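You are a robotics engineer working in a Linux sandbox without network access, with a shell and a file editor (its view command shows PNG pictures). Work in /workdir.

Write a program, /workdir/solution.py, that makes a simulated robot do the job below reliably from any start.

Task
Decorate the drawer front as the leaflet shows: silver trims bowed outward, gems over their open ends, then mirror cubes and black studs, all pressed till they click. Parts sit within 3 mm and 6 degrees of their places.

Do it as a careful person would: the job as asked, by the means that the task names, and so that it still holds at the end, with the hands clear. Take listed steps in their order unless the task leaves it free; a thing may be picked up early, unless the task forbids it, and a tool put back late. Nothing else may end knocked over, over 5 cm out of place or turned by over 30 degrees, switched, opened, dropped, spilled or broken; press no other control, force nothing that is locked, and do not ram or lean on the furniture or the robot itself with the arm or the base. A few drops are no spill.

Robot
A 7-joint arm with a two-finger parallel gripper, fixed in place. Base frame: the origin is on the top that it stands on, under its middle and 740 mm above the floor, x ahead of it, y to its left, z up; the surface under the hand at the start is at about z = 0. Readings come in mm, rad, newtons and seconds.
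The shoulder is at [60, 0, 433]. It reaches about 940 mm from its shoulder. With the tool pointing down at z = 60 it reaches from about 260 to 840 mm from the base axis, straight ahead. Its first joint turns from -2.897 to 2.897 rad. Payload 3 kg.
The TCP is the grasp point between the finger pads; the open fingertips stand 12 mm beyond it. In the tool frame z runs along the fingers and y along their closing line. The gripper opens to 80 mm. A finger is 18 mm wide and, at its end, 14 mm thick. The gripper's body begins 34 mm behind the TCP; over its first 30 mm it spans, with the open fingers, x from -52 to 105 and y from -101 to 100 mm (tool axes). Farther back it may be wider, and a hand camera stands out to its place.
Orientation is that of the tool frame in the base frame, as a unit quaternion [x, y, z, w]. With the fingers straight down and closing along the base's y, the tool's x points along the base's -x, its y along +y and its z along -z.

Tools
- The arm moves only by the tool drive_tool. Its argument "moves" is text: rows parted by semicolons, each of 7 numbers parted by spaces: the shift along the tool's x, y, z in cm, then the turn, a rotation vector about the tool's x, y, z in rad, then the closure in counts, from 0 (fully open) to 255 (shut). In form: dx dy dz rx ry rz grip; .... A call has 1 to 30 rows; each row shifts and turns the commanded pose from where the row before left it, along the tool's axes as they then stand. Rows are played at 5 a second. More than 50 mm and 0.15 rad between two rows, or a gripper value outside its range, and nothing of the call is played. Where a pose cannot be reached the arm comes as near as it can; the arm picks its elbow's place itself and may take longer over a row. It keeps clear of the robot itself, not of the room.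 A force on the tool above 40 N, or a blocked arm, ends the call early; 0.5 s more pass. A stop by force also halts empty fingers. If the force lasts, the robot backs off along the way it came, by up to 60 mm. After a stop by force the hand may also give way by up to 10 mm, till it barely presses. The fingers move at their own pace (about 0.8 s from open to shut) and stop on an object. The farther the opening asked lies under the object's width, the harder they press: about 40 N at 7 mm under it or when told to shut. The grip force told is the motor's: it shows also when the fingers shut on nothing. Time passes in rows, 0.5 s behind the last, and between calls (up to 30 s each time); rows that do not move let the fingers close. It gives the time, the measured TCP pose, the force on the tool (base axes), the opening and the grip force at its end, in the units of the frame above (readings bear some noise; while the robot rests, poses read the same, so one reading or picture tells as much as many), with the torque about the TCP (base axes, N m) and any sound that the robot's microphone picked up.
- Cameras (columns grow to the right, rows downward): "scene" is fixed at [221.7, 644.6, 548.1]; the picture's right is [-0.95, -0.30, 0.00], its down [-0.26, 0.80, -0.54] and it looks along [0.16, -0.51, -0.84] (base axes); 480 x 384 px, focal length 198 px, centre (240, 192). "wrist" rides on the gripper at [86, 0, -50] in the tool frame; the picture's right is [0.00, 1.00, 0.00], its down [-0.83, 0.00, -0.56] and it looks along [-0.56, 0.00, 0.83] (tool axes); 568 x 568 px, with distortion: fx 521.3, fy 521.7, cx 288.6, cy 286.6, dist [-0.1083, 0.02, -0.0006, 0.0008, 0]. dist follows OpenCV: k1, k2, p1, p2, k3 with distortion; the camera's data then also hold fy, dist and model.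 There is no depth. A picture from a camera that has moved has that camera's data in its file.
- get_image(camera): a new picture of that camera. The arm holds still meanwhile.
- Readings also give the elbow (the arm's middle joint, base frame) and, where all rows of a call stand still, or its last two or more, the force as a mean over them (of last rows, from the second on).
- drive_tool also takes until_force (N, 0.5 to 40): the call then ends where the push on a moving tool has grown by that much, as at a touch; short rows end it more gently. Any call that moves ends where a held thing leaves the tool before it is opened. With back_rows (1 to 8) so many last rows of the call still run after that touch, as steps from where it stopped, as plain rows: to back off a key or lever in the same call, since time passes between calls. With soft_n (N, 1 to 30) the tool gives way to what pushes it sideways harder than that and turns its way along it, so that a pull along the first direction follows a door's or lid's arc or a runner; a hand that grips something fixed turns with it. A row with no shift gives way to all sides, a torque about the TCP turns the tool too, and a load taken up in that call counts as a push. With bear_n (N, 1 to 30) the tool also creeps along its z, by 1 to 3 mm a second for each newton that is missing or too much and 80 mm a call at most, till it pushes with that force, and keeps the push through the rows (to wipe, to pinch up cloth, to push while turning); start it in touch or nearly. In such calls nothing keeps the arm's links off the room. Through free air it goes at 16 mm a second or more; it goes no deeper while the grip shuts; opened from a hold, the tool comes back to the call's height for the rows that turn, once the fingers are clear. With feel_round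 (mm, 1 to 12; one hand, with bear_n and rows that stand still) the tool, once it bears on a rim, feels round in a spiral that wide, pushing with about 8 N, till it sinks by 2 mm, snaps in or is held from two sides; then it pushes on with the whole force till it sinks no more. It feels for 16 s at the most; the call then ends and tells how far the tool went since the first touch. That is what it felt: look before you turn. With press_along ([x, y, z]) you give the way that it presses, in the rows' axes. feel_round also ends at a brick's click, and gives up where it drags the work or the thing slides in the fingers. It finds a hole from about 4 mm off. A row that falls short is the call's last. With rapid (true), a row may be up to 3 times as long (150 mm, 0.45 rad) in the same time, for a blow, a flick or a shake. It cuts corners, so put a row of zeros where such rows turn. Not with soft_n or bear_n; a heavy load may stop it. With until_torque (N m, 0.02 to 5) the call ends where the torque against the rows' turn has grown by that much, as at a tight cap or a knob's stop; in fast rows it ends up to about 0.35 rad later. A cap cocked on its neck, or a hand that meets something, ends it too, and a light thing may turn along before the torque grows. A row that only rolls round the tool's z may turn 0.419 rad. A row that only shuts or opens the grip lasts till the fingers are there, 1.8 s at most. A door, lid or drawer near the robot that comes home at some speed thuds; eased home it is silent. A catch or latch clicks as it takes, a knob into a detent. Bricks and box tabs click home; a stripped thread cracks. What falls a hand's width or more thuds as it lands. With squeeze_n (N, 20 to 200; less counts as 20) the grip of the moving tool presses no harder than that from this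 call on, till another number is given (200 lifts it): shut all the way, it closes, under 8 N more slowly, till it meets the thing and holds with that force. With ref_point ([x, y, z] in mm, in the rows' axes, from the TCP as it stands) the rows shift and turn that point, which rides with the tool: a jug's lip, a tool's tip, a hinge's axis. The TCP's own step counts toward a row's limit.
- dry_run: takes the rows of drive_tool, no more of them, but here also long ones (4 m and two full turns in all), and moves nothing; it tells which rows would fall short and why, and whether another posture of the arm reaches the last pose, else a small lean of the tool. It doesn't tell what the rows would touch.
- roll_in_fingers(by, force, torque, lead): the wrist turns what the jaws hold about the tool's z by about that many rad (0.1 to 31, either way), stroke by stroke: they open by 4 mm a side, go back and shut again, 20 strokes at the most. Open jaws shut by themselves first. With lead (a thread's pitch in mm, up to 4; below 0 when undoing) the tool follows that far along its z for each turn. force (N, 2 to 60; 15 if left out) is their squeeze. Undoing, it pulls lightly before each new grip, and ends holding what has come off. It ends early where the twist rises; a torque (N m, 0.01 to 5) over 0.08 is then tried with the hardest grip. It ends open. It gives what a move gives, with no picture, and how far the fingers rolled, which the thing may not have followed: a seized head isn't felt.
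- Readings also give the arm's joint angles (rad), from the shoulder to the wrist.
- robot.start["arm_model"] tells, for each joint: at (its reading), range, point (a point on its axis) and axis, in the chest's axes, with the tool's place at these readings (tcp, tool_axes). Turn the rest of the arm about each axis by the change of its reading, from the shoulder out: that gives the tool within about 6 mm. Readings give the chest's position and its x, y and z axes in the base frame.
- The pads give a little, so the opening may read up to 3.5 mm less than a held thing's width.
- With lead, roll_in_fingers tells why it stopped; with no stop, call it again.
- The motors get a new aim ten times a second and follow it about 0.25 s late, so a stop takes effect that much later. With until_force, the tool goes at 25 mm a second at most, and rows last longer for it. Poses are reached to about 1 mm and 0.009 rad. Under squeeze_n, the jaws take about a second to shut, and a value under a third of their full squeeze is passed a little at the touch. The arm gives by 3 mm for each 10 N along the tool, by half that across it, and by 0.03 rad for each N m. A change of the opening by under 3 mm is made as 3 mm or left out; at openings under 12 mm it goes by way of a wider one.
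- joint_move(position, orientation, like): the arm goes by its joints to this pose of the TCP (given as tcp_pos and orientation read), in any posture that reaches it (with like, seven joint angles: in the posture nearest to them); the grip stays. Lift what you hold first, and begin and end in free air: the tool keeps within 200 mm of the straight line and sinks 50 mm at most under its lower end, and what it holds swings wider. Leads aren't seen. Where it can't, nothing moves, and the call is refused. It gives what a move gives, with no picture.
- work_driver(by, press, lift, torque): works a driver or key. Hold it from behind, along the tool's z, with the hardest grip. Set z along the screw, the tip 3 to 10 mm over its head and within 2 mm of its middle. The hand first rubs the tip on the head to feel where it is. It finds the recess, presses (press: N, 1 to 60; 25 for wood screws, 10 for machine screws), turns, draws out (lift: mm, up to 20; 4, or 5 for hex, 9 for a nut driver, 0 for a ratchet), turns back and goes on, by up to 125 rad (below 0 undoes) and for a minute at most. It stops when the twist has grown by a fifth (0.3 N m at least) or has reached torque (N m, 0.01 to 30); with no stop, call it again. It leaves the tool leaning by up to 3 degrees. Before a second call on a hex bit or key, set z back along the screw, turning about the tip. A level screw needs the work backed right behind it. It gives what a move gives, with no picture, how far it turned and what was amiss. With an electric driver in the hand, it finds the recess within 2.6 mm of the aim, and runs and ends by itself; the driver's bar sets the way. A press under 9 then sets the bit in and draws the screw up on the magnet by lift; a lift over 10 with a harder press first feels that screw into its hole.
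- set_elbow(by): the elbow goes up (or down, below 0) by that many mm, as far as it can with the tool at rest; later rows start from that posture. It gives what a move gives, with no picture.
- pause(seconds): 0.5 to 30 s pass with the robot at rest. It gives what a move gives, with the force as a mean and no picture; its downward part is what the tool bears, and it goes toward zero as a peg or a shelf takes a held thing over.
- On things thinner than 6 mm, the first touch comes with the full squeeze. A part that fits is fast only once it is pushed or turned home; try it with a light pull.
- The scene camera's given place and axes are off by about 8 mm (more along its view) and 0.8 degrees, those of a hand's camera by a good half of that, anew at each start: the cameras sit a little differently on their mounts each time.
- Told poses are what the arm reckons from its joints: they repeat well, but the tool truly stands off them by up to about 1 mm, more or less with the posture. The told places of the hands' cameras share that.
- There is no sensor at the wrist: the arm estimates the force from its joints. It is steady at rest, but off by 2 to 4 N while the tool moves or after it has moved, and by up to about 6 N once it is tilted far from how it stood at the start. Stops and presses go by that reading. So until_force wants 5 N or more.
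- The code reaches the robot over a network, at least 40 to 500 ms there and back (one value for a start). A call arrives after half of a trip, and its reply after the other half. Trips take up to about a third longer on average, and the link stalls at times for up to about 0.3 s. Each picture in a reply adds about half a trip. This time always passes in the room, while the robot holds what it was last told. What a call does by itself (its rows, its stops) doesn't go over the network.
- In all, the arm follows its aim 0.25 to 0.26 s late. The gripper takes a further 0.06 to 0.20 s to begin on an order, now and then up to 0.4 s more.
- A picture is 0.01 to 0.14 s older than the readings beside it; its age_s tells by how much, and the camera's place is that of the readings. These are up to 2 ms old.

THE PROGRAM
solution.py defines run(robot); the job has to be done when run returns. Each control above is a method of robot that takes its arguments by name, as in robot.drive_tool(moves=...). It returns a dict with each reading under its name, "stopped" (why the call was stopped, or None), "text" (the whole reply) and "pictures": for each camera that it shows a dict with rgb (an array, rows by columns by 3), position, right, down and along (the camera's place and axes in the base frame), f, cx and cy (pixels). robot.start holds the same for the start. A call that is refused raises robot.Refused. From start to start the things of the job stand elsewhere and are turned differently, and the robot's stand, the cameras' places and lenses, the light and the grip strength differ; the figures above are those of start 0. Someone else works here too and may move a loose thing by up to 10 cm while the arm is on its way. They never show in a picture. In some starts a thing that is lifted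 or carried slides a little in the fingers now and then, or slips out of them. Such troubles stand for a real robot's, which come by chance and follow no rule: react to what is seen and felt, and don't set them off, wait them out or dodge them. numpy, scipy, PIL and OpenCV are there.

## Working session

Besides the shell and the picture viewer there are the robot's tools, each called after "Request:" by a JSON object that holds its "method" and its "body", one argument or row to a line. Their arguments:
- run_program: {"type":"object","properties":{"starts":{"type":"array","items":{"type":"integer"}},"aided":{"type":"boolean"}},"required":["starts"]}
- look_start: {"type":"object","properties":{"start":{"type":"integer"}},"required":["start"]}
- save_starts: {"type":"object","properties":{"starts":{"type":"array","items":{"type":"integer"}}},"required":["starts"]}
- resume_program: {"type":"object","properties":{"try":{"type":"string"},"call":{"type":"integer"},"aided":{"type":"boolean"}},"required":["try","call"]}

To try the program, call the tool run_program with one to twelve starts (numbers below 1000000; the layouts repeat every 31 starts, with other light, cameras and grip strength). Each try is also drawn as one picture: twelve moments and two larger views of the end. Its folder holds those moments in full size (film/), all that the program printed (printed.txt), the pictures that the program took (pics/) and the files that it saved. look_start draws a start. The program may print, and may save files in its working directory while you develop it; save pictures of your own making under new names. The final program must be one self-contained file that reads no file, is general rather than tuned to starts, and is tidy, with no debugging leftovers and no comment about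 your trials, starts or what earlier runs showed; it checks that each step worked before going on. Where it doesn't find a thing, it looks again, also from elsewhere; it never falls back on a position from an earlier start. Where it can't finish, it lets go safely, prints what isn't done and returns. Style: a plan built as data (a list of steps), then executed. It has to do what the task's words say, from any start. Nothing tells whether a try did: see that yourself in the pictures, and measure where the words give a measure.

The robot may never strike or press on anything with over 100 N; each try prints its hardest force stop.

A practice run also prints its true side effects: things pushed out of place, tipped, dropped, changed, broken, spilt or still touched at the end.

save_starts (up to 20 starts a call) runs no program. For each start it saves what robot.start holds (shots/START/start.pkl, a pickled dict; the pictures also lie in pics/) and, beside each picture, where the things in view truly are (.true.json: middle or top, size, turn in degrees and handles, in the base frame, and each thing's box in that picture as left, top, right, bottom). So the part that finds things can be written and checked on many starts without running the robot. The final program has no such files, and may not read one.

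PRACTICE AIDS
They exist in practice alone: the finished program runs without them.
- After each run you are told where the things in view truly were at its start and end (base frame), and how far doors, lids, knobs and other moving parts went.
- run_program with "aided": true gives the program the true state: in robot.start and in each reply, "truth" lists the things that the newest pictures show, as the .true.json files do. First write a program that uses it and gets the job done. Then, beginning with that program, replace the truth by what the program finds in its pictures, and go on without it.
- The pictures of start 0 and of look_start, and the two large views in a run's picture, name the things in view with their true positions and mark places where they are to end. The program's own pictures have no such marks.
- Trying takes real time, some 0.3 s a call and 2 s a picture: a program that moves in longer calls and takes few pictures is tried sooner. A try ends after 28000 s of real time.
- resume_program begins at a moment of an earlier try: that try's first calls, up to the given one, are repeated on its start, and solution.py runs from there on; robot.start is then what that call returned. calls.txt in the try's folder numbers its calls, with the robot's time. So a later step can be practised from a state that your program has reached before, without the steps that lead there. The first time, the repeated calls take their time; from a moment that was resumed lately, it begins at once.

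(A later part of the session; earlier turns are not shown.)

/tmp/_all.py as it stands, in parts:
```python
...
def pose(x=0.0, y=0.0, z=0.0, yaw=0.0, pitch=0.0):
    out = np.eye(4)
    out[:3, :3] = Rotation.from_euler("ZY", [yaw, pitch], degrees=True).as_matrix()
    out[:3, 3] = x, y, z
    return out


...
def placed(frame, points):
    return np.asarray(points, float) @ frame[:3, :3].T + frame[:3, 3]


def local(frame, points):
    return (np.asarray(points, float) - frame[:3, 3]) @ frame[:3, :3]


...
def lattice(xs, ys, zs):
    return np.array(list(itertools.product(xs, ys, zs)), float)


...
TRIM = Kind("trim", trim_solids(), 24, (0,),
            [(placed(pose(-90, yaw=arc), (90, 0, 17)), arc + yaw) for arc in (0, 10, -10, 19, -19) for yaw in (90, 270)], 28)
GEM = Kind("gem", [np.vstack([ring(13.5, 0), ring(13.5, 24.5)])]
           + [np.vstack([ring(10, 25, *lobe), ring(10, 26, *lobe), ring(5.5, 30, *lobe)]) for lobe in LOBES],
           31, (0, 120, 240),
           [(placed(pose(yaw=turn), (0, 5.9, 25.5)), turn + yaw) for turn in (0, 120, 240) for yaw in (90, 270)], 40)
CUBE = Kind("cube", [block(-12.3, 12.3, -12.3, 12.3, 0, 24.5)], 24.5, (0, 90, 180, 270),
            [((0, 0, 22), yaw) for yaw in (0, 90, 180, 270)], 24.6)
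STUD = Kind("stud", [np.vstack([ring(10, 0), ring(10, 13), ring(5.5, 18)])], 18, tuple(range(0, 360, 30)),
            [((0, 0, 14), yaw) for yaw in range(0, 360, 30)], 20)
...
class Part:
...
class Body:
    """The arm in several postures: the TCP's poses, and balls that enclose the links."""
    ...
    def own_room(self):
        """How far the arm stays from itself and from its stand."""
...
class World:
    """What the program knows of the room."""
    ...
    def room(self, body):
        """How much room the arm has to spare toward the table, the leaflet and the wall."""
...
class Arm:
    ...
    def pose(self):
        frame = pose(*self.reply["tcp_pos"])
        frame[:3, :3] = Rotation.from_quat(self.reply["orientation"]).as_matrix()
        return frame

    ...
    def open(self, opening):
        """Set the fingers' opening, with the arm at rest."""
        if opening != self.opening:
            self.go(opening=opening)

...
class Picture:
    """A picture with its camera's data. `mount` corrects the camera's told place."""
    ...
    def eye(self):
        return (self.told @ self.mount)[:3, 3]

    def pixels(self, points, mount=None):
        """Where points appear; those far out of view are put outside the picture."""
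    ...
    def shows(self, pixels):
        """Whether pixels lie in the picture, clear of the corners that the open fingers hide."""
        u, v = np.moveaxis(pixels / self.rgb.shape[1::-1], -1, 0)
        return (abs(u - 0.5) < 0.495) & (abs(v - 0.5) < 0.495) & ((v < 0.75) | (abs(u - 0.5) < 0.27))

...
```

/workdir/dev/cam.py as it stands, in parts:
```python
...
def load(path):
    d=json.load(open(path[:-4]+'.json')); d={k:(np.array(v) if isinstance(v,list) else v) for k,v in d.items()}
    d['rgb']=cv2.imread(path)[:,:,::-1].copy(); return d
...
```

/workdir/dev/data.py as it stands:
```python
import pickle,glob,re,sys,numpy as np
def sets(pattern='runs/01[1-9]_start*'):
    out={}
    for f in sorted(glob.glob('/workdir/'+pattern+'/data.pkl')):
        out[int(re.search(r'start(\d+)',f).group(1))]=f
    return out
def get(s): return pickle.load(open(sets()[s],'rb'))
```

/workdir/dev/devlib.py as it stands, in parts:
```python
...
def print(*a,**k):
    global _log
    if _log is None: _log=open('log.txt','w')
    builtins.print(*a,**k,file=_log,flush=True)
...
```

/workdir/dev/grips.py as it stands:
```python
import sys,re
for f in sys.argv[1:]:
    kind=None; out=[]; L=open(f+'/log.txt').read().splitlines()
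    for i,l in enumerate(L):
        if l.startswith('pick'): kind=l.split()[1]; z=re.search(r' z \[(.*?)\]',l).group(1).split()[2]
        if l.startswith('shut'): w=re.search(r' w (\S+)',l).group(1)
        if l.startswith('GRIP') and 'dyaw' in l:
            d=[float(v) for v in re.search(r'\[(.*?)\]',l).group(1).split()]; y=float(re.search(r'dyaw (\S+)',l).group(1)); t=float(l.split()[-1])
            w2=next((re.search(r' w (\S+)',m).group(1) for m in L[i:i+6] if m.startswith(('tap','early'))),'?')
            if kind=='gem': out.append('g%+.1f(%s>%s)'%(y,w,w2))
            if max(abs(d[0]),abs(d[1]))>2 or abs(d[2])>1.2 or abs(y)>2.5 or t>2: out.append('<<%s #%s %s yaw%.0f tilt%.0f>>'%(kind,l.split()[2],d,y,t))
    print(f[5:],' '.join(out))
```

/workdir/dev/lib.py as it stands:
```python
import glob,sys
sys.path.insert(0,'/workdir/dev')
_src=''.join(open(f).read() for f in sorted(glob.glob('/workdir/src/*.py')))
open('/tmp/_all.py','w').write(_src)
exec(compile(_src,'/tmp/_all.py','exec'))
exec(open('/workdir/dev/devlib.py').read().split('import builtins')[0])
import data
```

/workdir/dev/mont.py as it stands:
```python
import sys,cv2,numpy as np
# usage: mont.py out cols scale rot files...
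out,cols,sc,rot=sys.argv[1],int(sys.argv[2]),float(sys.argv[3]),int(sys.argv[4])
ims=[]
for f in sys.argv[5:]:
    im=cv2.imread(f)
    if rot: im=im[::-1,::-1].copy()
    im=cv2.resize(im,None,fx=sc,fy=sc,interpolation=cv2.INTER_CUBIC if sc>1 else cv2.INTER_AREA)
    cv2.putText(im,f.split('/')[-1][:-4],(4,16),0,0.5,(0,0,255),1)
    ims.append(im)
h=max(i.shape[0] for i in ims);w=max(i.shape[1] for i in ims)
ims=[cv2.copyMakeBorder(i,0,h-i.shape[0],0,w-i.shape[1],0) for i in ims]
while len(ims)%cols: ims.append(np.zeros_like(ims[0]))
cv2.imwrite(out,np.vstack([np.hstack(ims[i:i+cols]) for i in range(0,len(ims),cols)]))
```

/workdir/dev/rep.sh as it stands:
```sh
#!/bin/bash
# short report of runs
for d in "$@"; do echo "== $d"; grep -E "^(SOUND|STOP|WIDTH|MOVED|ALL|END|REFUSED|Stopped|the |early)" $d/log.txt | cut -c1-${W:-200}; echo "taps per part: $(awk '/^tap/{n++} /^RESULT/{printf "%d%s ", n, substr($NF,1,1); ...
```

```bash
cd /workdir; W=230 dev/rep.sh runs/025_*; python dev/grips.py runs/025_* | cut -c1-400
```

```text
== runs/025_start1
STOP call 70 drive_tool stopped in row 2: the held thing left the tool; the commanded pose is now the measured one
WIDTH call 70 drive_tool 27.7 -> 0.0 [259.4, 573.8, 79.6]
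early 19.3 #71 t 130.1 [259.7, 574.6, 62.5] F [-0.4, -0.3, 1.3] T [-0.05, 0.0, 0.15] w 0.0 24.6 ['stopped in row 1']
the left trim: the trim slipped out of the fingers
ALL [('bowed trim', [257.0, 568.0, 38.0], 93.0, 0), ('bowed trim', [260.0, 222.0, 38.0], -89.0, 0), ('gem plug', [406.0, 417.0, 25.0], -124.0, 0), ('gem plug', [398.0, 768.0, 25.0], -177.0, 0), ('gem plug', [354.0, 34.0, 25.0], -6
STOP call 177 joint_move the arm was blocked; the commanded pose is now the measured one
the left trim: the arm was stopped on its way: the arm was blocked; the commanded pose is now the measured one
STOP call 179 joint_move the arm was blocked (forearm on something outside); the commanded pose is now the measured one
the left trim: the arm was stopped on its way: the arm was blocked (forearm on something outside); the commanded pose is now the measured one
STOP call 181 joint_move the arm was blocked (forearm on something outside); the commanded pose is now the measured one
the left trim: the arm was stopped on its way: the arm was blocked (forearm on something outside); the commanded pose is now the measured one
STOP call 183 joint_move the arm was blocked (forearm on something outside); the commanded pose is now the measured one
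the left trim: the arm was stopped on its way: the arm was blocked (forearm on something outside); the commanded pose is now the measured one
STOP call 185 joint_move the arm was blocked (forearm on something outside); the commanded pose is now the measured one
the left trim: the arm was stopped on its way: the arm was blocked (forearm on something outside); the commanded pose is now the measured one
STOP call 187 joint_move the arm was blocked (forearm on something outside); the commanded pose is now the measured one
the left trim: the arm was stopped on its way: the arm was blocked (forearm on something outside); the commanded pose is now the measured one
STOP call 189 joint_move the arm was blocked (forearm on something outside); the commanded pose is now the measured one
the left trim: the arm was stopped on its way: the arm was blocked (forearm on something outside); the commanded pose is now the measured one
STOP call 191 joint_move the arm was blocked (forearm on something outside); the commanded pose is now the measured one
the left trim: the arm was stopped on its way: the arm was blocked (forearm on something outside); the commanded pose is now the measured one
STOP call 193 joint_move the arm was blocked (forearm on something outside); the commanded pose is now the measured one
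the left trim: the arm was stopped on its way: the arm was blocked (forearm on something outside); the commanded pose is now the measured one
Stopped: the left trim could not be fitted. Not done: the left trim, the far right gem, the near right gem, the far left gem, the near left gem, the right cube, the left cube, the far cube, the near cube, the right stud, the left 
END 418.7 calls 194 fitted 1
taps per part: 1s 
== runs/025_start10
END 642.6 calls 344 fitted 12
taps per part: 1s 1s 1c 1c 1c 1c 1c 1c 1c 1c 1c 1c 
== runs/025_start12
END 644.9 calls 374 fitted 12
taps per part: 1s 1s 1c 1c 1c 1c 1c 1c 1c 1c 2c 1c 
== runs/025_start17
END 623.4 calls 347 fitted 12
taps per part: 1s 1s 1c 1c 1c 1c 1c 1c 1c 1c 1c 2c 
== runs/025_start21
STOP call 68 drive_tool stopped in row 3: the force on the tool passed its limit at 40 N (the readings are from after the stop); the commanded pose is now the measured one
the left trim: the fingers did not close on the trim as expected
STOP call 246 joint_move the arm was blocked (forearm on something outside); the commanded pose is now the measured one
the near left gem: the arm was stopped on its way: the arm was blocked (forearm on something outside); the commanded pose is now the measured one
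STOP call 248 joint_move the arm was blocked (forearm on something outside); the commanded pose is now the measured one
the near left gem: the arm was stopped on its way: the arm was blocked (forearm on something outside); the commanded pose is now the measured one
STOP call 250 joint_move the arm was blocked (forearm on something outside); the commanded pose is now the measured one
the near left gem: the arm was stopped on its way: the arm was blocked (forearm on something outside); the commanded pose is now the measured one
STOP call 252 joint_move the arm was blocked (forearm on something outside); the commanded pose is now the measured one
the near left gem: the arm was stopped on its way: the arm was blocked (forearm on something outside); the commanded pose is now the measured one
STOP call 254 joint_move the arm was blocked; the commanded pose is now the measured one
the near left gem: the arm was stopped on its way: the arm was blocked; the commanded pose is now the measured one
STOP call 256 joint_move the arm was blocked; the commanded pose is now the measured one
the near left gem: the arm was stopped on its way: the arm was blocked; the commanded pose is now the measured one
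STOP call 258 joint_move the arm was blocked (forearm on something outside); the commanded pose is now the measured one
the near left gem: the arm was stopped on its way: the arm was blocked (forearm on something outside); the commanded pose is now the measured one
STOP call 260 joint_move the arm was blocked (forearm on something outside); the commanded pose is now the measured one
the near left gem: the arm was stopped on its way: the arm was blocked (forearm on something outside); the commanded pose is now the measured one
STOP call 262 joint_move the arm was blocked (forearm on something outside); the commanded pose is now the measured one
the near left gem: the arm was stopped on its way: the arm was blocked (forearm on something outside); the commanded pose is now the measured one
STOP call 264 joint_move the arm was blocked (forearm on something outside); the commanded pose is now the measured one
the near left gem: the arm was stopped on its way: the arm was blocked (forearm on something outside); the commanded pose is now the measured one
Stopped: the near left gem could not be fitted. Not done: the near left gem, the right cube, the left cube, the far cube, the near cube, the right stud, the left stud.
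END 527.6 calls 265 fitted 5
taps per part: 1s 1s 1c 2c 1c 
== runs/025_start24
REFUSED it found no way there; nothing moved [-0.81  0.36  0.25  2.88 -0.99  0.03 -1.28] [array([-0.82,  0.36,  0.25,  2.87, -1.02,  0.03, -1.25]), array([-0.43,  0.38, -0.09,  2.95, -2.12,  0.06, -1.54])]
REFUSED it found no way there; nothing moved [-0.17 -0.1   0.05  2.3   0.01  0.95 -1.54] [array([-0.22, -0.1 ,  0.  ,  2.3 ,  0.  ,  0.95, -1.28]), array([-0.12, -0.1 ,  0.  ,  2.3 ,  0.  ,  0.95, -1.54]), array([-0.43,  0.38, -0.
REFUSED it found no way there; nothing moved [-0.17 -0.1   0.05  2.3   0.01  0.95 -1.54] [array([-0.24,  0.41, -0.2 ,  2.9 , -2.3 , -0.  , -1.28])]
REFUSED it found no way there; nothing moved [-0.18 -0.1   0.06  2.3   0.01  0.95 -1.29] [array([-0.12, -0.1 ,  0.  ,  2.3 ,  0.  ,  0.95, -1.54]), array([-0.12, -0.1 ,  0.  ,  2.3 ,  0.  ,  0.95, -1.28]), array([-0.24,  0.41, -0.
REFUSED it found no way there; nothing moved [-0.08 -0.04  0.16  2.66  0.9   0.59  0.2 ] [array([-0.09, -0.04,  0.16,  2.66,  0.89,  0.59,  0.21]), array([0.28, 0.39, 0.06, 2.94, 2.16, 0.04, 1.31])]
REFUSED it found no way there; nothing moved [-0.08 -0.04  0.16  2.66  0.9   0.59  0.2 ] [array([ 0.12,  0.42,  0.13,  2.89,  2.34, -0.02,  1.05])]
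REFUSED it found no way there; nothing moved [-0.07 -0.13  0.08  2.65  0.85  0.63  1.38] [array([ 0.15, -0.1 ,  0.  ,  2.3 ,  0.  ,  0.95,  0.2 ]), array([-0.12, -0.1 ,  0.  ,  2.3 ,  0.  ,  0.95,  1.05]), array([-0.07, -0.13,  0.
REFUSED it found no way there; nothing moved [-0.07 -0.13  0.08  2.65  0.85  0.63  1.38] [array([-0.16,  0.43, -0.21,  2.85, -2.48, -0.04, -1.01])]
REFUSED it found no way there; nothing moved [-0.08 -0.1  -0.04  2.3  -0.01  0.95 -1.  ] [array([ 0.1 , -0.1 ,  0.  ,  2.3 ,  0.  ,  0.95,  1.38]), array([-0.12, -0.1 ,  0.  ,  2.3 ,  0.  ,  0.95, -1.01]), array([-0.16,  0.43, -0.
REFUSED it found no way there; nothing moved [ 0.38  0.01 -0.37  2.62  1.07  0.51  0.09] [array([ 0.63,  0.01, -0.62,  2.62,  1.07,  0.52,  0.09]), array([ 0.04,  0.44,  0.13,  2.84,  2.53, -0.05,  0.78])]
REFUSED it found no way there; nothing moved [ 0.05 -0.11 -0.07  2.64  0.9   0.57  1.15] [array([ 0.06, -0.1 ,  0.  ,  2.3 ,  0.  ,  0.95,  0.09]), array([-0.12, -0.1 ,  0.  ,  2.3 ,  0.  ,  0.95,  0.78]), array([ 0.03, -0.11, -0.
the near right gem: the arm finds no way to where it has to go
REFUSED it found no way there; nothing moved [-0.5   0.33  0.28  2.9  -1.01  0.12 -1.86] [array([-0.5 ,  0.33,  0.28,  2.89, -1.02,  0.12, -1.85]), array([-0.44,  0.37, -0.08,  2.95, -2.12,  0.07, -1.54])]
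REFUSED it found no way there; nothing moved [-0.5   0.33  0.28  2.9  -1.01  0.12 -1.86] [array([-0.24,  0.4 , -0.19,  2.9 , -2.29, -0.  , -1.28])]
REFUSED it found no way there; nothing moved [-0.07  0.24  0.1   2.96  0.49  0.17 -0.21] [array([-0.06,  0.24,  0.1 ,  2.96,  0.51,  0.16, -0.22]), array([0.26, 0.4 , 0.06, 2.93, 2.2 , 0.03, 1.26])]
REFUSED it found no way there; nothing moved [ 0.32 -0.03 -0.24  2.66  0.89  0.57  1.48] [array([-0.03, -0.1 ,  0.  ,  2.3 ,  0.  ,  0.95, -0.21]), array([-0.12, -0.1 ,  0.  ,  2.3 ,  0.  ,  0.95,  1.26]), array([ 0.4 , -0.03, -0.
REFUSED it found no way there; nothing moved [ 0.32 -0.03 -0.24  2.66  0.89  0.57  1.48] [array([-0.15,  0.43, -0.21,  2.86, -2.48, -0.04, -1.01])]
REFUSED it found no way there; nothing moved [-0.   -0.1  -0.11  2.3  -0.01  0.95 -1.  ] [array([ 0.15, -0.1 ,  0.  ,  2.3 ,  0.  ,  0.95,  1.48]), array([-0.12, -0.1 ,  0.  ,  2.3 ,  0.  ,  0.95, -1.01]), array([-0.15,  0.43, -0.
REFUSED it found no way there; nothing moved [-0.   -0.1  -0.11  2.3  -0.01  0.95 -1.  ] [array([ 0.12,  0.42,  0.12,  2.88,  2.38, -0.02,  1.  ])]
REFUSED it found no way there; nothing moved [-0.   -0.12  0.02  2.65  0.85  0.61  1.35] [array([-0.12, -0.1 ,  0.  ,  2.3 ,  0.  ,  0.95, -1.  ]), array([-0.12, -0.1 ,  0.  ,  2.3 ,  0.  ,  0.95,  1.  ]), array([-0.1 , -0.13,  0.
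REFUSED it found no way there; nothing moved [-0.   -0.12  0.02  2.65  0.85  0.61  1.35] [array([ 0.05,  0.44,  0.12,  2.84,  2.57, -0.05,  0.74])]
REFUSED it found no way there; nothing moved [-0.01 -0.11 -0.    2.63  0.93  0.57  1.1 ] [array([ 0.1 , -0.1 ,  0.  ,  2.3 ,  0.  ,  0.95,  1.35]), array([-0.12, -0.1 ,  0.  ,  2.3 ,  0.  ,  0.95,  0.74]), array([ 0.  , -0.11, -0.
the near right gem: the arm finds no way to where it has to go
REFUSED it found no way there; nothing moved [ 0.51  0.47 -0.07  2.82  0.38 -0.28  0.48] [array([0.27, 0.39, 0.06, 2.94, 2.13, 0.04, 1.33])]
REFUSED it found no way there; nothing moved [ 0.51  0.47 -0.07  2.82  0.38 -0.28  0.48] [array([ 0.11,  0.42,  0.14,  2.89,  2.31, -0.02,  1.07])]
REFUSED it found no way there; nothing moved [-0.03 -0.13  0.04  2.65  0.84  0.63  1.4 ] [array([ 0.26, -0.1 ,  0.  ,  2.3 ,  0.  ,  0.95,  0.48]), array([-0.12, -0.1 ,  0.  ,  2.3 ,  0.  ,  0.95,  1.07]), array([-0.04, -0.13,  0.
REFUSED it found no way there; nothing moved [-0.03 -0.13  0.04  2.65  0.84  0.63  1.4 ] [array([-0.4 ,  0.38, -0.12,  2.95, -2.12,  0.05, -1.54])]
REFUSED it found no way there; nothing moved [-0.03 -0.1  -0.09  2.3  -0.01  0.95 -1.53] [array([ 0.1 , -0.1 ,  0.  ,  2.3 ,  0.  ,  0.95,  1.4 ]), array([-0.12, -0.1 ,  0.  ,  2.3 ,  0.  ,  0.95, -1.54]), array([-0.4 ,  0.38, -0.
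REFUSED it found no way there; nothing moved [-0.03 -0.1  -0.09  2.3  -0.01  0.95 -1.53] [array([-0.22,  0.41, -0.21,  2.89, -2.3 , -0.01, -1.28])]
REFUSED it found no way there; nothing moved [-0.04 -0.1  -0.08  2.3  -0.01  0.95 -1.27] [array([-0.12, -0.1 ,  0.  ,  2.3 ,  0.  ,  0.95, -1.53]), array([-0.12, -0.1 ,  0.  ,  2.3 ,  0.  ,  0.95, -1.28]), array([-0.22,  0.41, -0.
REFUSED it found no way there; nothing moved [ 0.01  0.01  0.    2.62  1.04  0.51 -0.03] [array([ 0.36,  0.01, -0.35,  2.62,  1.05,  0.51, -0.03]), array([ 0.03,  0.44,  0.15,  2.85,  2.5 , -0.05,  0.81])]
REFUSED it found no way there; nothing moved [-0.19 -0.11  0.18  2.63  0.93  0.59  1.15] [array([ 0.06, -0.1 ,  0.  ,  2.3 ,  0.  ,  0.95, -0.03]), array([-0.12, -0.1 ,  0.  ,  2.3 ,  0.  ,  0.95,  0.81]), array([-0.23, -0.11,  0.
REFUSED it found no way there; nothing moved [-0.19 -0.11  0.18  2.63  0.93  0.59  1.15] [array([-0.15,  0.43, -0.21,  2.85, -2.49, -0.05, -1.01])]
REFUSED it found no way there; nothing moved [-0.02 -0.1  -0.1   2.3  -0.02  0.95 -0.99] [array([ 0.06, -0.1 ,  0.  ,  2.3 ,  0.  ,  0.95,  1.15]), array([-0.12, -0.1 ,  0.  ,  2.3 ,  0.  ,  0.95, -1.01]), array([-0.15,  0.43, -0.
the near right gem: the arm finds no way to where it has to go
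MOVED call 213 drive_tool leaflet [582.0, 30.0, 133.0] -89.0 -> [584.0, 30.0, 133.0] -89.0
REFUSED it found no way there; nothing moved [-0.83  0.35  0.29  2.89 -1.07  0.08 -1.58] [array([-0.85,  0.35,  0.3 ,  2.89, -1.07,  0.08, -1.59]), array([-0.42,  0.38, -0.1 ,  2.95, -2.12,  0.06, -1.54])]
REFUSED it found no way there; nothing moved [-0.16 -0.1   0.04  2.3   0.01  0.95 -1.54] [array([-0.19, -0.1 ,  0.  ,  2.3 ,  0.  ,  0.95, -1.58]), array([-0.12, -0.1 ,  0.  ,  2.3 ,  0.  ,  0.95, -1.54]), array([-0.42,  0.38, -0.
REFUSED it found no way there; nothing moved [-0.16 -0.1   0.04  2.3   0.01  0.95 -1.54] [array([-0.24,  0.41, -0.2 ,  2.9 , -2.3 , -0.01, -1.28])]
REFUSED it found no way there; nothing moved [-0.17 -0.1   0.05  2.3   0.01  0.95 -1.28] [array([-0.12, -0.1 ,  0.  ,  2.3 ,  0.  ,  0.95, -1.54]), array([-0.12, -0.1 ,  0.  ,  2.3 ,  0.  ,  0.95, -1.28]), array([-0.24,  0.41, -0.
REFUSED it found no way there; nothing moved [-0.07 -0.04  0.15  2.66  0.88  0.59  0.21] [array([-0.22, -0.04,  0.3 ,  2.66,  0.9 ,  0.6 ,  0.21]), array([0.28, 0.39, 0.06, 2.94, 2.15, 0.04, 1.31])]
REFUSED it found no way there; nothing moved [-0.07 -0.04  0.15  2.66  0.88  0.59  0.21] [array([ 0.12,  0.42,  0.13,  2.89,  2.34, -0.02,  1.05])]
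REFUSED it found no way there; nothing moved [ 0.04 -0.13 -0.02  2.65  0.83  0.62  1.39] [array([ 0.16, -0.1 ,  0.  ,  2.3 ,  0.  ,  0.95,  0.21]), array([-0.12, -0.1 ,  0.  ,  2.3 ,  0.  ,  0.95,  1.05]), array([-0.06, -0.13,  0.
REFUSED it found no way there; nothing moved [ 0.04 -0.13 -0.02  2.65  0.83  0.62  1.39] [array([-0.15,  0.43, -0.21,  2.85, -2.49, -0.04, -1.01])]
REFUSED it found no way there; nothing moved [-0.1  -0.1  -0.02  2.3  -0.    0.95 -1.  ] [array([ 0.1 , -0.1 ,  0.  ,  2.3 ,  0.  ,  0.95,  1.39]), array([-0.12, -0.1 ,  0.  ,  2.3 ,  0.  ,  0.95, -1.01]), array([-0.15,  0.43, -0.
REFUSED it found no way there; nothing moved [-0.05  0.01  0.06  2.62  1.07  0.51  0.09] [array([ 0.58,  0.01, -0.57,  2.62,  1.07,  0.52,  0.09]), array([ 0.04,  0.44,  0.13,  2.84,  2.52, -0.05,  0.78])]
REFUSED it found no way there; nothing moved [-0.06 -0.11  0.05  2.64  0.92  0.58  1.13] [array([ 0.06, -0.1 ,  0.  ,  2.3 ,  0.  ,  0.95,  0.09]), array([-0.12, -0.1 ,  0.  ,  2.3 ,  0.  ,  0.95,  0.78]), array([ 0.03, -0.11, -0.
the near right gem: the arm finds no way to where it has to go
REFUSED it found no way there; nothing moved [-0.52  0.33  0.3   2.9  -1.03  0.12 -1.87] [array([-0.52,  0.33,  0.3 ,  2.89, -1.02,  0.12, -1.88]), array([-0.45,  0.38, -0.08,  2.95, -2.11,  0.07, -1.56])]
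REFUSED it found no way there; nothing moved [-0.52  0.33  0.3   2.9  -1.03  0.12 -1.87] [array([-0.26,  0.41, -0.19,  2.9 , -2.29, -0.  , -1.3 ])]
REFUSED it found no way there; nothing moved [-0.05  0.24  0.1   2.96  0.51  0.17 -0.23] [array([-0.04,  0.24,  0.1 ,  2.96,  0.53,  0.17, -0.25]), array([0.26, 0.39, 0.07, 2.94, 2.17, 0.04, 1.29])]
REFUSED it found no way there; nothing moved [ 0.31 -0.04 -0.24  2.66  0.86  0.58  1.51] [array([-0.02, -0.1 ,  0.  ,  2.3 ,  0.  ,  0.95, -0.23]), array([-0.12, -0.1 ,  0.  ,  2.3 ,  0.  ,  0.95,  1.29]), array([ 0.41, -0.04, -0.
REFUSED it found no way there; nothing moved [ 0.31 -0.04 -0.24  2.66  0.86  0.58  1.51] [array([-0.17,  0.43, -0.2 ,  2.86, -2.47, -0.04, -1.04])]
REFUSED it found no way there; nothing moved [ 0.01 -0.1  -0.13  2.3  -0.02  0.95 -1.02] [array([ 0.15, -0.1 ,  0.  ,  2.3 ,  0.  ,  0.95,  1.51]), array([-0.12, -0.1 ,  0.  ,  2.3 ,  0.  ,  0.95, -1.04]), array([-0.17,  0.43, -0.
REFUSED it found no way there; nothing moved [ 0.01 -0.1  -0.13  2.3  -0.02  0.95 -1.02] [array([ 0.11,  0.42,  0.14,  2.88,  2.35, -0.02,  1.02])]
REFUSED it found no way there; nothing moved [ 0.01 -0.13  0.01  2.65  0.85  0.62  1.36] [array([-0.12, -0.1 ,  0.  ,  2.3 ,  0.  ,  0.95, -1.02]), array([-0.12, -0.1 ,  0.  ,  2.3 ,  0.  ,  0.95,  1.02]), array([-0.07, -0.13,  0.
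REFUSED it found no way there; nothing moved [ 0.01 -0.13  0.01  2.65  0.85  0.62  1.36] [array([ 0.03,  0.44,  0.14,  2.84,  2.54, -0.05,  0.76])]
REFUSED it found no way there; nothing moved [-0.   -0.11 -0.01  2.64  0.93  0.57  1.12] [array([ 0.1 , -0.1 ,  0.  ,  2.3 ,  0.  ,  0.95,  1.36]), array([-0.12, -0.1 ,  0.  ,  2.3 ,  0.  ,  0.95,  0.76]), array([ 0.03, -0.11, -0.
the near right gem: the arm finds no way to where it has to go
REFUSED it found no way there; nothing moved [-0.51  0.33  0.29  2.89 -1.02  0.13 -1.86] [array([-0.51,  0.33,  0.3 ,  2.89, -1.04,  0.13, -1.85]), array([-0.43,  0.37, -0.09,  2.95, -2.13,  0.06, -1.52])]
REFUSED it found no way there; nothing moved [-0.51  0.33  0.29  2.89 -1.02  0.13 -1.86] [array([-0.25,  0.4 , -0.19,  2.9 , -2.31, -0.  , -1.25])]
REFUSED it found no way there; nothing moved [-0.06  0.24  0.11  2.96  0.49  0.18 -0.21] [array([-0.04,  0.24,  0.09,  2.96,  0.52,  0.17, -0.22]), array([0.28, 0.39, 0.05, 2.94, 2.18, 0.04, 1.29])]
REFUSED it found no way there; nothing moved [ 0.3  -0.04 -0.22  2.66  0.88  0.58  1.5 ] [array([-0.02, -0.1 ,  0.  ,  2.3 ,  0.  ,  0.95, -0.21]), array([-0.12, -0.1 ,  0.  ,  2.3 ,  0.  ,  0.95,  1.29]), array([ 0.39, -0.04, -0.
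REFUSED it found no way there; nothing moved [ 0.3  -0.04 -0.22  2.66  0.88  0.58  1.5 ] [array([ 0.13,  0.42,  0.12,  2.88,  2.36, -0.01,  1.02])]
REFUSED it found no way there; nothing moved [ 0.3  -0.04 -0.22  2.66  0.88  0.58  1.5 ] [array([-0.16,  0.43, -0.2 ,  2.85, -2.5 , -0.04, -0.99])]
REFUSED it found no way there; nothing moved [-0.02 -0.1  -0.1   2.3  -0.02  0.95 -0.97] [array([ 0.15, -0.1 ,  0.  ,  2.3 ,  0.  ,  0.95,  1.5 ]), array([-0.12, -0.1 ,  0.  ,  2.3 ,  0.  ,  0.95, -0.99]), array([-0.16,  0.43, -0.
REFUSED it found no way there; nothing moved [ 0.03 -0.11 -0.04  2.64  0.91  0.56  0.26] [array([ 0.01, -0.11, -0.03,  2.64,  0.91,  0.57,  0.26]), array([ 0.05,  0.43,  0.12,  2.84,  2.55, -0.04,  0.76])]
REFUSED it found no way there; nothing moved [-0.02 -0.11  0.    2.63  0.93  0.58  1.11] [array([ 0.06, -0.1 ,  0.  ,  2.3 ,  0.  ,  0.95,  0.26]), array([-0.12, -0.1 ,  0.  ,  2.3 ,  0.  ,  0.95,  0.76]), array([ 0.03, -0.11, -0.
the near right gem: the arm finds no way to where it has to go
REFUSED it found no way there; nothing moved [ 0.53  0.47 -0.09  2.82  0.36 -0.27  0.53] [array([0.28, 0.39, 0.06, 2.94, 2.14, 0.04, 1.33])]
REFUSED it found no way there; nothing moved [ 0.53  0.47 -0.09  2.82  0.36 -0.27  0.53] [array([ 0.12,  0.42,  0.14,  2.89,  2.32, -0.02,  1.07])]
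REFUSED it found no way there; nothing moved [ 0.03 -0.13 -0.01  2.65  0.83  0.63  1.41] [array([ 0.26, -0.1 ,  0.  ,  2.3 ,  0.  ,  0.95,  0.53]), array([-0.12, -0.1 ,  0.  ,  2.3 ,  0.  ,  0.95,  1.07]), array([-0.05, -0.13,  0.
REFUSED it found no way there; nothing moved [ 0.03 -0.13 -0.01  2.65  0.83  0.63  1.41] [array([-0.38,  0.38, -0.13,  2.95, -2.13,  0.05, -1.52])]
REFUSED it found no way there; nothing moved [-0.08 -0.1  -0.03  2.3  -0.01  0.95 -1.51] [array([ 0.11, -0.1 ,  0.  ,  2.3 ,  0.  ,  0.95,  1.41]), array([-0.12, -0.1 ,  0.  ,  2.3 ,  0.  ,  0.95, -1.52]), array([-0.38,  0.38, -0.
REFUSED it found no way there; nothing moved [-0.08 -0.1  -0.03  2.3  -0.01  0.95 -1.51] [array([-0.21,  0.41, -0.22,  2.89, -2.31, -0.02, -1.25])]
REFUSED it found no way there; nothing moved [-0.1  -0.1  -0.02  2.3  -0.    0.95 -1.25] [array([-0.12, -0.1 ,  0.  ,  2.3 ,  0.  ,  0.95, -1.51]), array([-0.12, -0.1 ,  0.  ,  2.3 ,  0.  ,  0.95, -1.25]), array([-0.21,  0.41, -0.
REFUSED it found no way there; nothing moved [-0.04 -0.11  0.04  2.64  0.91  0.58  0.12] [array([ 0.03, -0.11, -0.04,  2.64,  0.9 ,  0.57,  0.14]), array([ 0.05,  0.43,  0.14,  2.85,  2.51, -0.05,  0.81])]
REFUSED it found no way there; nothing moved [ 0.03 -0.11 -0.04  2.64  0.91  0.57  1.16] [array([ 0.06, -0.1 ,  0.  ,  2.3 ,  0.  ,  0.95,  0.12]), array([-0.12, -0.1 ,  0.  ,  2.3 ,  0.  ,  0.95,  0.81]), array([ 0.04, -0.11, -0.
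REFUSED it found no way there; nothing moved [ 0.03 -0.11 -0.04  2.64  0.91  0.57  1.16] [array([-0.14,  0.43, -0.22,  2.85, -2.5 , -0.05, -0.99])]
REFUSED it found no way there; nothing moved [-0.1  -0.1  -0.02  2.3  -0.    0.95 -0.98] [array([ 0.06, -0.1 ,  0.  ,  2.3 ,  0.  ,  0.95,  1.16]), array([-0.12, -0.1 ,  0.  ,  2.3 ,  0.  ,  0.95, -0.99]), array([-0.14,  0.43, -0.
the near right gem: the arm finds no way to where it has to go
REFUSED it found no way there; nothing moved [-0.84  0.35  0.3   2.9  -1.04  0.07 -1.61] [array([-0.85,  0.35,  0.31,  2.89, -1.07,  0.08, -1.59]), array([-0.44,  0.38, -0.08,  2.95, -2.12,  0.06, -1.54])]
REFUSED it found no way there; nothing moved [-0.18 -0.1   0.06  2.3   0.01  0.95 -1.55] [array([-0.19, -0.1 ,  0.  ,  2.3 ,  0.  ,  0.95, -1.61]), array([-0.12, -0.1 ,  0.  ,  2.3 ,  0.  ,  0.95, -1.54]), array([-0.44,  0.38, -0.
REFUSED it found no way there; nothing moved [-0.18 -0.1   0.06  2.3   0.01  0.95 -1.55] [array([-0.26,  0.41, -0.19,  2.9 , -2.3 , -0.  , -1.28])]
REFUSED it found no way there; nothing moved [-0.19 -0.1   0.07  2.3   0.01  0.95 -1.29] [array([-0.12, -0.1 ,  0.  ,  2.3 ,  0.  ,  0.95, -1.55]), array([-0.12, -0.1 ,  0.  ,  2.3 ,  0.  ,  0.95, -1.28]), array([-0.26,  0.41, -0.
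REFUSED it found no way there; nothing moved [ 0.32 -0.03 -0.25  2.66  0.88  0.59  0.21] [array([ 0.38, -0.04, -0.31,  2.66,  0.88,  0.58,  0.21]), array([0.26, 0.39, 0.06, 2.94, 2.17, 0.04, 1.29])]
REFUSED it found no way there; nothing moved [ 0.07 -0.03  0.    2.66  0.88  0.59  1.5 ] [array([ 0.15, -0.1 ,  0.  ,  2.3 ,  0.  ,  0.95,  0.21]), array([-0.12, -0.1 ,  0.  ,  2.3 ,  0.  ,  0.95,  1.29]), array([ 0.41, -0.04, -0.
REFUSED it found no way there; nothing moved [ 0.07 -0.03  0.    2.66  0.88  0.59  1.5 ] [array([ 0.11,  0.42,  0.13,  2.88,  2.35, -0.02,  1.02])]
REFUSED it found no way there; nothing moved [ 0.07 -0.03  0.    2.66  0.88  0.59  1.5 ] [array([-0.17,  0.43, -0.2 ,  2.85, -2.49, -0.04, -1.01])]
REFUSED it found no way there; nothing moved [-0.09 -0.1  -0.03  2.3  -0.01  0.95 -1.01] [array([ 0.15, -0.1 ,  0.  ,  2.3 ,  0.  ,  0.95,  1.5 ]), array([-0.12, -0.1 ,  0.  ,  2.3 ,  0.  ,  0.95, -1.01]), array([-0.17,  0.43, -0.
REFUSED it found no way there; nothing moved [-0.04 -0.11  0.02  2.63  0.92  0.58  0.23] [array([-0.  , -0.11, -0.01,  2.64,  0.92,  0.57,  0.23]), array([ 0.03,  0.44,  0.13,  2.84,  2.54, -0.05,  0.76])]
REFUSED it found no way there; nothing moved [-0.07 -0.11  0.05  2.64  0.94  0.58  1.1 ] [array([ 0.05, -0.1 ,  0.  ,  2.3 ,  0.  ,  0.95,  0.23]), array([-0.12, -0.1 ,  0.  ,  2.3 ,  0.  ,  0.95,  0.76]), array([ 0.03, -0.11, -0.
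the near right gem: the arm finds no way to where it has to go
REFUSED it found no way there; nothing moved [-0.51  0.33  0.3   2.89 -1.01  0.13 -1.89] [array([-0.51,  0.33,  0.3 ,  2.89, -1.03,  0.13, -1.88]), array([-0.42,  0.37, -0.1 ,  2.95, -2.11,  0.06, -1.54])]
REFUSED it found no way there; nothing moved [-0.51  0.33  0.3   2.89 -1.01  0.13 -1.89] [array([-0.23,  0.4 , -0.2 ,  2.9 , -2.29, -0.01, -1.28])]
REFUSED it found no way there; nothing moved [-0.04  0.24  0.1   2.96  0.53  0.18 -0.25] [array([-0.02,  0.24,  0.09,  2.95,  0.54,  0.18, -0.25]), array([0.27, 0.39, 0.06, 2.94, 2.16, 0.04, 1.31])]
REFUSED it found no way there; nothing moved [-0.04  0.24  0.1   2.96  0.53  0.18 -0.25] [array([-0.15,  0.43, -0.21,  2.85, -2.48, -0.04, -1.01])]
REFUSED it found no way there; nothing moved [-0.01 -0.1  -0.11  2.3  -0.01  0.95 -0.99] [array([-0.01, -0.1 ,  0.  ,  2.3 ,  0.  ,  0.95, -0.25]), array([-0.12, -0.1 ,  0.  ,  2.3 ,  0.  ,  0.95, -1.01]), array([-0.15,  0.43, -0.
REFUSED it found no way there; nothing moved [-0.01 -0.1  -0.11  2.3  -0.01  0.95 -0.99] [array([ 0.12,  0.42,  0.13,  2.89,  2.34, -0.02,  1.05])]
REFUSED it found no way there; nothing moved [-0.   -0.13  0.02  2.65  0.83  0.62  1.4 ] [array([-0.12, -0.1 ,  0.  ,  2.3 ,  0.  ,  0.95, -0.99]), array([-0.12, -0.1 ,  0.  ,  2.3 ,  0.  ,  0.95,  1.05]), array([-0.06, -0.13,  0.
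REFUSED it found no way there; nothing moved [-0.   -0.13  0.02  2.65  0.83  0.62  1.4 ] [array([ 0.05,  0.44,  0.13,  2.84,  2.53, -0.05,  0.78])]
REFUSED it found no way there; nothing moved [-0.02 -0.11  0.    2.63  0.92  0.58  1.14] [array([ 0.1 , -0.1 ,  0.  ,  2.3 ,  0.  ,  0.95,  1.4 ]), array([-0.12, -0.1 ,  0.  ,  2.3 ,  0.  ,  0.95,  0.78]), array([ 0.03, -0.11, -0.
the near right gem: the arm finds no way to where it has to go
REFUSED it found no way there; nothing moved [-0.52  0.33  0.3   2.89 -1.06  0.12 -1.82] [array([-0.54,  0.33,  0.31,  2.89, -1.06,  0.13, -1.83]), array([-0.44,  0.37, -0.08,  2.95, -2.12,  0.07, -1.54])]
REFUSED it found no way there; nothing moved [-0.52  0.33  0.3   2.89 -1.06  0.12 -1.82] [array([-0.25,  0.4 , -0.19,  2.9 , -2.3 , -0.  , -1.28])]
REFUSED it found no way there; nothing moved [-0.05  0.24  0.1   2.96  0.47  0.18 -0.18] [array([-0.01,  0.23,  0.07,  2.96,  0.53,  0.18, -0.22]), array([0.29, 0.39, 0.04, 2.94, 2.16, 0.05, 1.31])]
REFUSED it found no way there; nothing moved [-0.05  0.24  0.1   2.96  0.47  0.18 -0.18] [array([-0.16,  0.43, -0.21,  2.86, -2.48, -0.04, -1.01])]
REFUSED it found no way there; nothing moved [-0.06 -0.1  -0.06  2.3  -0.01  0.95 -1.  ] [array([-0.02, -0.1 ,  0.  ,  2.3 ,  0.  ,  0.95, -0.18]), array([-0.12, -0.1 ,  0.  ,  2.3 ,  0.  ,  0.95, -1.01]), array([-0.16,  0.43, -0.
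REFUSED it found no way there; nothing moved [ 0.01 -0.01  0.04  2.64  0.96  0.55  0.23] [array([ 0.15, -0.01, -0.1 ,  2.64,  0.96,  0.54,  0.23]), array([ 0.13,  0.42,  0.12,  2.89,  2.34, -0.01,  1.05])]
REFUSED it found no way there; nothing moved [-0.02 -0.13  0.04  2.65  0.84  0.63  1.4 ] [array([ 0.11, -0.1 ,  0.  ,  2.3 ,  0.  ,  0.95,  0.23]), array([-0.12, -0.1 ,  0.  ,  2.3 ,  0.  ,  0.95,  1.05]), array([-0.07, -0.13,  0.
REFUSED it found no way there; nothing moved [-0.02 -0.13  0.04  2.65  0.84  0.63  1.4 ] [array([ 0.05,  0.43,  0.12,  2.85,  2.53, -0.04,  0.78])]
REFUSED it found no way there; nothing moved [-0.03 -0.11  0.02  2.63  0.92  0.59  1.14] [array([ 0.11, -0.1 ,  0.  ,  2.3 ,  0.  ,  0.95,  1.4 ]), array([-0.12, -0.1 ,  0.  ,  2.3 ,  0.  ,  0.95,  0.78]), array([ 0.03, -0.11, -0.
the near right gem: the arm finds no way to where it has to go
Stopped: the near right gem could not be fitted. Not done: the near right gem, the far left gem, the near left gem, the right cube, the left cube, the far cube, the near cube, the right stud, the left stud.
END 834.5 calls 425 fitted 3
taps per part: 1s 1s 1c 
== runs/025_start26
the left stud: the arm finds no way to where it has to go
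the left stud: the arm finds no way to where it has to go
the left stud: the arm finds no way to where it has to go
the left stud: the arm finds no way to where it has to go
the left stud: the arm finds no way to where it has to go
the left stud: the arm finds no way to where it has to go
the left stud: the arm finds no way to where it has to go
the left stud: the arm finds no way to where it has to go
the left stud: the arm finds no way to where it has to go
the left stud: the arm finds no way to where it has to go
Stopped: the left stud could not be fitted. Not done: the left stud.
END 845.6 calls 423 fitted 11
taps per part: 1s 1s 1c 1c 2c 1c 1c 2c 1c 1c 1c 
== runs/025_start6
END 618.3 calls 364 fitted 12
taps per part: 1s 1s 1c 1c 1c 1c 1c 1c 1c 1c 1c 2c 
== runs/025_start8
END 690.1 calls 359 fitted 12
taps per part: 1s 1s 1c 1c 1c 1c 2c 1c 1c 1c 1c 1c 
== runs/025_start9
END 652.7 calls 377 fitted 12
taps per part: 1s 1s 1c 1c 1c 1c 1c 1c 1c 1c 1c 1c 
025_start1 
025_start10 g+0.0(38.9>38.9) g+0.9(38.8>38.8) g+0.3(38.7>38.7) g-0.3(38.8>38.8)
025_start12 <<trim #67 [-1.05, 2.03, -0.6] yaw0 tilt1>> g-0.3(38.6>38.6) g+0.1(38.6>38.6) g+0.5(38.6>38.6) g-0.0(38.3>38.3)
025_start17 g+0.3(38.6>38.4) g+0.2(38.4>38.4) g+0.3(38.4>38.4) g+0.2(38.9>38.9)
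025_start21 g-0.1(38.8>38.8) g+0.7(38.8>38.8) g+0.1(38.8>38.8)
025_start24 g+0.0(38.8>38.8)
025_start26 <<trim #31 [0.2, -0.61, 0.3] yaw3 tilt0>> g-0.0(38.8>38.8) g-0.1(38.8>38.8) <<gem #141 [0.89, -0.71, -3.72] yaw-0 tilt7>> g+0.0(38.8>38.8) g+0.0(38.8>38.8) <<stud #357 [-0.57, 0.33, 1.3] yaw-0 tilt0>>
025_start6 g-0.1(38.6>38.6) g+0.1(38.8>38.8) g-0.0(38.2>38.2) <<gem #160 [0.87, 0.54, 1.29] yaw-0 tilt0>> g+0.4(38.8>38.8)
025_start8 g-0.2(38.5>38.5) g-0.3(38.5>38.5) g+0.1(38.9>38.5) g-0.8(38.5>38.5) <<cube #285 [1.04, -0.1, -3.2] yaw-0 tilt1>>
025_start9 g+0.1(38.8>38.8) g-0.1(39.0>38.8) g+0.9(38.8>38.8) g-0.3(38.8>38.8)
```

```bash
cd /workdir && cat > dev/rep.sh <<'E'
#!/bin/bash
# short report of runs
for d in "$@"; do echo "== $d $(grep -E '^END' $d/log.txt) | refused $(grep -c ^REFUSED $d/log.txt) | taps $(awk '/^tap/{n++} /^RESULT/{printf "%d%s ", n, substr($NF,1,1); n=0}' $d/log.txt)"
grep -E "^(SOUND|STOP|WIDTH|MOVED|Stopped|the |early|NOTE)" $d/log.txt | sed 's/; the commanded pose.*//; s/(the readings.*//' | cut -c1-${W:-150} | uniq | head -${N:-8}; grep -v "^$" $d/printed.txt | tail -3 | cut -c1-200; done
E
cat > dev/jm.py <<'E'
import re
def moves(run):
    out={}
    for l in open(run+'/log.txt'):
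        if l.startswith('JM'):
            n=int(l.split()[1]); out[n]=[np.array(eval(x)) for x in re.findall(r'\[.*?\]',l)]
    return out
def world(run,n=9999):
    f=[f for f in sorted(glob.glob(run+'/world_*.pkl')) if int(f[-7:-4])<=n][-1]
    d=pickle.load(open(f,'rb')); K={k.name:k for k in (TRIM,GEM,CUBE,STUD)}
    w=World(); w.drawer=d['D']; w.loose=[Part(K[k],p) for k,p in d['loose']]; w.fitted=[Part(K[k],p) for k,p in d['fitted']]
    return w,d
E
cat > dev/t8.py <<'E'
exec(open('/workdir/dev/lib.py').read()); exec(open('/workdir/dev/jm.py').read())
for run,ns in (('runs/025_start1',(177,179)),('runs/025_start21',(246,248))):
    M=moves(run); w,d=world(run)
    for n in ns:
        a,like,b=M[n]; B=Body(np.array([a,like,b]))
        print(run,n,'from',a,'to',like,'got',b)
        print(' tcp',B.frames[:,:3,3].round().tolist(),'room',w.room(B),'own',B.own_room())
        c,r=B.whole; print(' balls at stop (drawer frame)',local(w.drawer,c[2]).round().astype(int)[[0,1,2,3,4,6,7,8,10,12]].tolist())
E
python dev/t8.py
```

```text
runs/025_start1 177 from [ 0.5   0.37  0.04  2.13 -0.11  1.23 -0.09] to [-0.68  0.02  0.17  2.66 -0.11  1.05 -0.08] got [ 0.13  0.26  0.07  2.31 -0.1   1.18 -0.1 ]
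 tcp [[451.0, 212.0, 220.0], [309.0, -155.0, 220.0], [451.0, 64.0, 221.0]] room [ 37.32 169.44  25.95] own [171.38 115.6  154.94]
 balls at stop (drawer frame) [[309, -53, 719], [427, -30, 717], [345, 77, 684], [316, 114, 616], [249, 140, 547], [243, 212, 438], [310, 231, 441], [287, 315, 412], [305, 263, 332], [347, 153, 322]]
runs/025_start1 179 from [ 0.13  0.26  0.07  2.31 -0.1   1.17 -0.1 ] to [ 0.16 -0.1   0.    2.3   0.    0.95 -0.1 ] got [ 0.13  0.26  0.07  2.31 -0.1   1.17 -0.1 ]
 tcp [[451.0, 64.0, 221.0], [549.0, 80.0, 389.0], [452.0, 65.0, 221.0]] room [26.46 46.72 26.26] own [154.74 157.37 154.8 ]
 balls at stop (drawer frame) [[310, -54, 719], [427, -30, 717], [345, 76, 684], [316, 113, 617], [249, 140, 547], [243, 212, 439], [310, 231, 442], [287, 315, 413], [305, 264, 333], [346, 153, 322]]
runs/025_start21 246 from [-0.19 -0.1  -0.07  2.3  -0.01  0.95 -0.34] to [ 0.14  0.51 -0.28  2.32 -0.18  0.87 -0.34] got [-0.06  0.2  -0.14  2.32 -0.09  0.9  -0.34]
 tcp [[539.0, -128.0, 388.0], [446.0, -103.0, 118.0], [510.0, -106.0, 240.0]] room [57.04 33.86 24.77] own [157.38 152.19 153.86]
 balls at stop (drawer frame) [[307, -46, 725], [425, -70, 728], [391, 61, 698], [382, 109, 632], [334, 162, 562], [361, 234, 457], [431, 225, 463], [442, 316, 462], [446, 288, 369], [467, 180, 324]]
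runs/025_start21 248 from [-0.06  0.2  -0.14  2.32 -0.09  0.9  -0.34] to [-0.3   0.53 -0.03  2.23  0.03  0.98 -0.01] got [-0.06  0.2  -0.14  2.32 -0.08  0.91 -0.34]
 tcp [[509.0, -106.0, 241.0], [446.0, -132.0, 118.0], [508.0, -106.0, 239.0]] room [25.08 33.6  25.  ] own [153.75 164.6  153.97]
 balls at stop (drawer frame) [[307, -46, 724], [425, -70, 728], [391, 61, 698], [382, 109, 631], [334, 162, 562], [362, 235, 457], [431, 225, 462], [444, 316, 461], [447, 288, 368], [467, 179, 324]]
```

```bash
cd /workdir && python dev/mont.py dev/a.png 2 1.3 0 runs/025_start1/film/$(ls runs/025_start1/film | tail -1) runs/025_start21/film/$(ls runs/025_start21/film | tail -1)
```

```text
(no output)
```

View /workdir/dev/a.png

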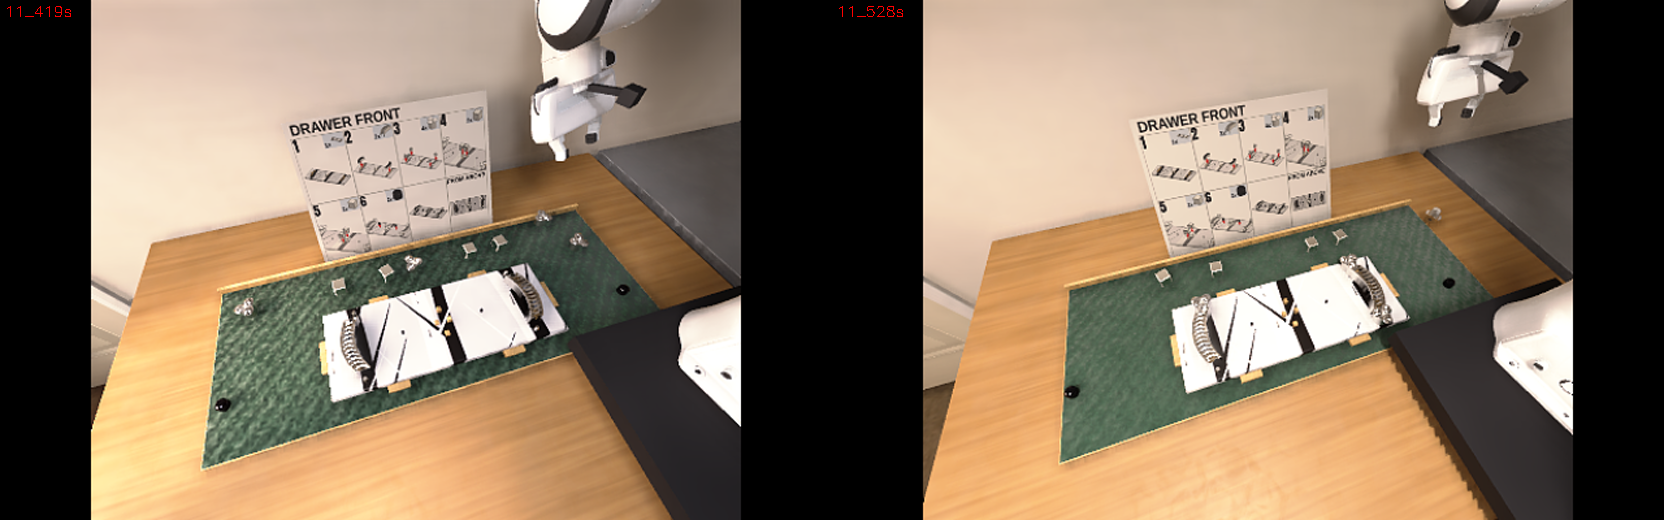

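```bash
cd /workdir && cat > dev/t9.py <<'E'
exec(open('/workdir/dev/lib.py').read()); exec(open('/workdir/dev/jm.py').read())
import json
tiles=[]
for run in ('runs/025_start1','runs/025_start21','runs/025_start24','runs/025_start17'):
    w,d=world(run); best=[]
    for f in sorted(glob.glob(run+'/pics/*wrist.png'))[1:]:
        j=json.load(open(f[:-4]+'.json')); j['rgb']=np.zeros((568,568,3)); P=Picture(j,d['mount'])
        p=P.pixels(placed(w.drawer,lattice(np.arange(240,620,20),[410],[0])))
        best.append((P.shows(p).sum(),f))
    for f,m in ((max(best)[1],d['mount']),(run+'/pics/000_scene.png',np.eye(4))):
        j=json.load(open(f[:-4]+'.json')); im=cv2.imread(f); j['rgb']=im; P=Picture(j,m)
        def line(a,b,col):
            p=P.pixels(placed(w.drawer,np.linspace(a,b,80))); p=p[(abs(p-284)<330).all(1)]
            for q in p: cv2.circle(im,tuple(np.int32(q)),1,col,-1)
        line((-700,405,0),(700,405,0),(0,0,255)); line((-700,368,0),(700,368,0),(255,0,0)); line((640,-400,0),(640,400,0),(0,255,255))
        tiles.append(cv2.resize(im,(420,int(420*im.shape[0]/im.shape[1]))))
cv2.imwrite('dev/a.png',np.vstack([np.hstack(tiles[0::2]),np.hstack(tiles[1::2])]))
E
python dev/t9.py
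```

```text
(no output)
```

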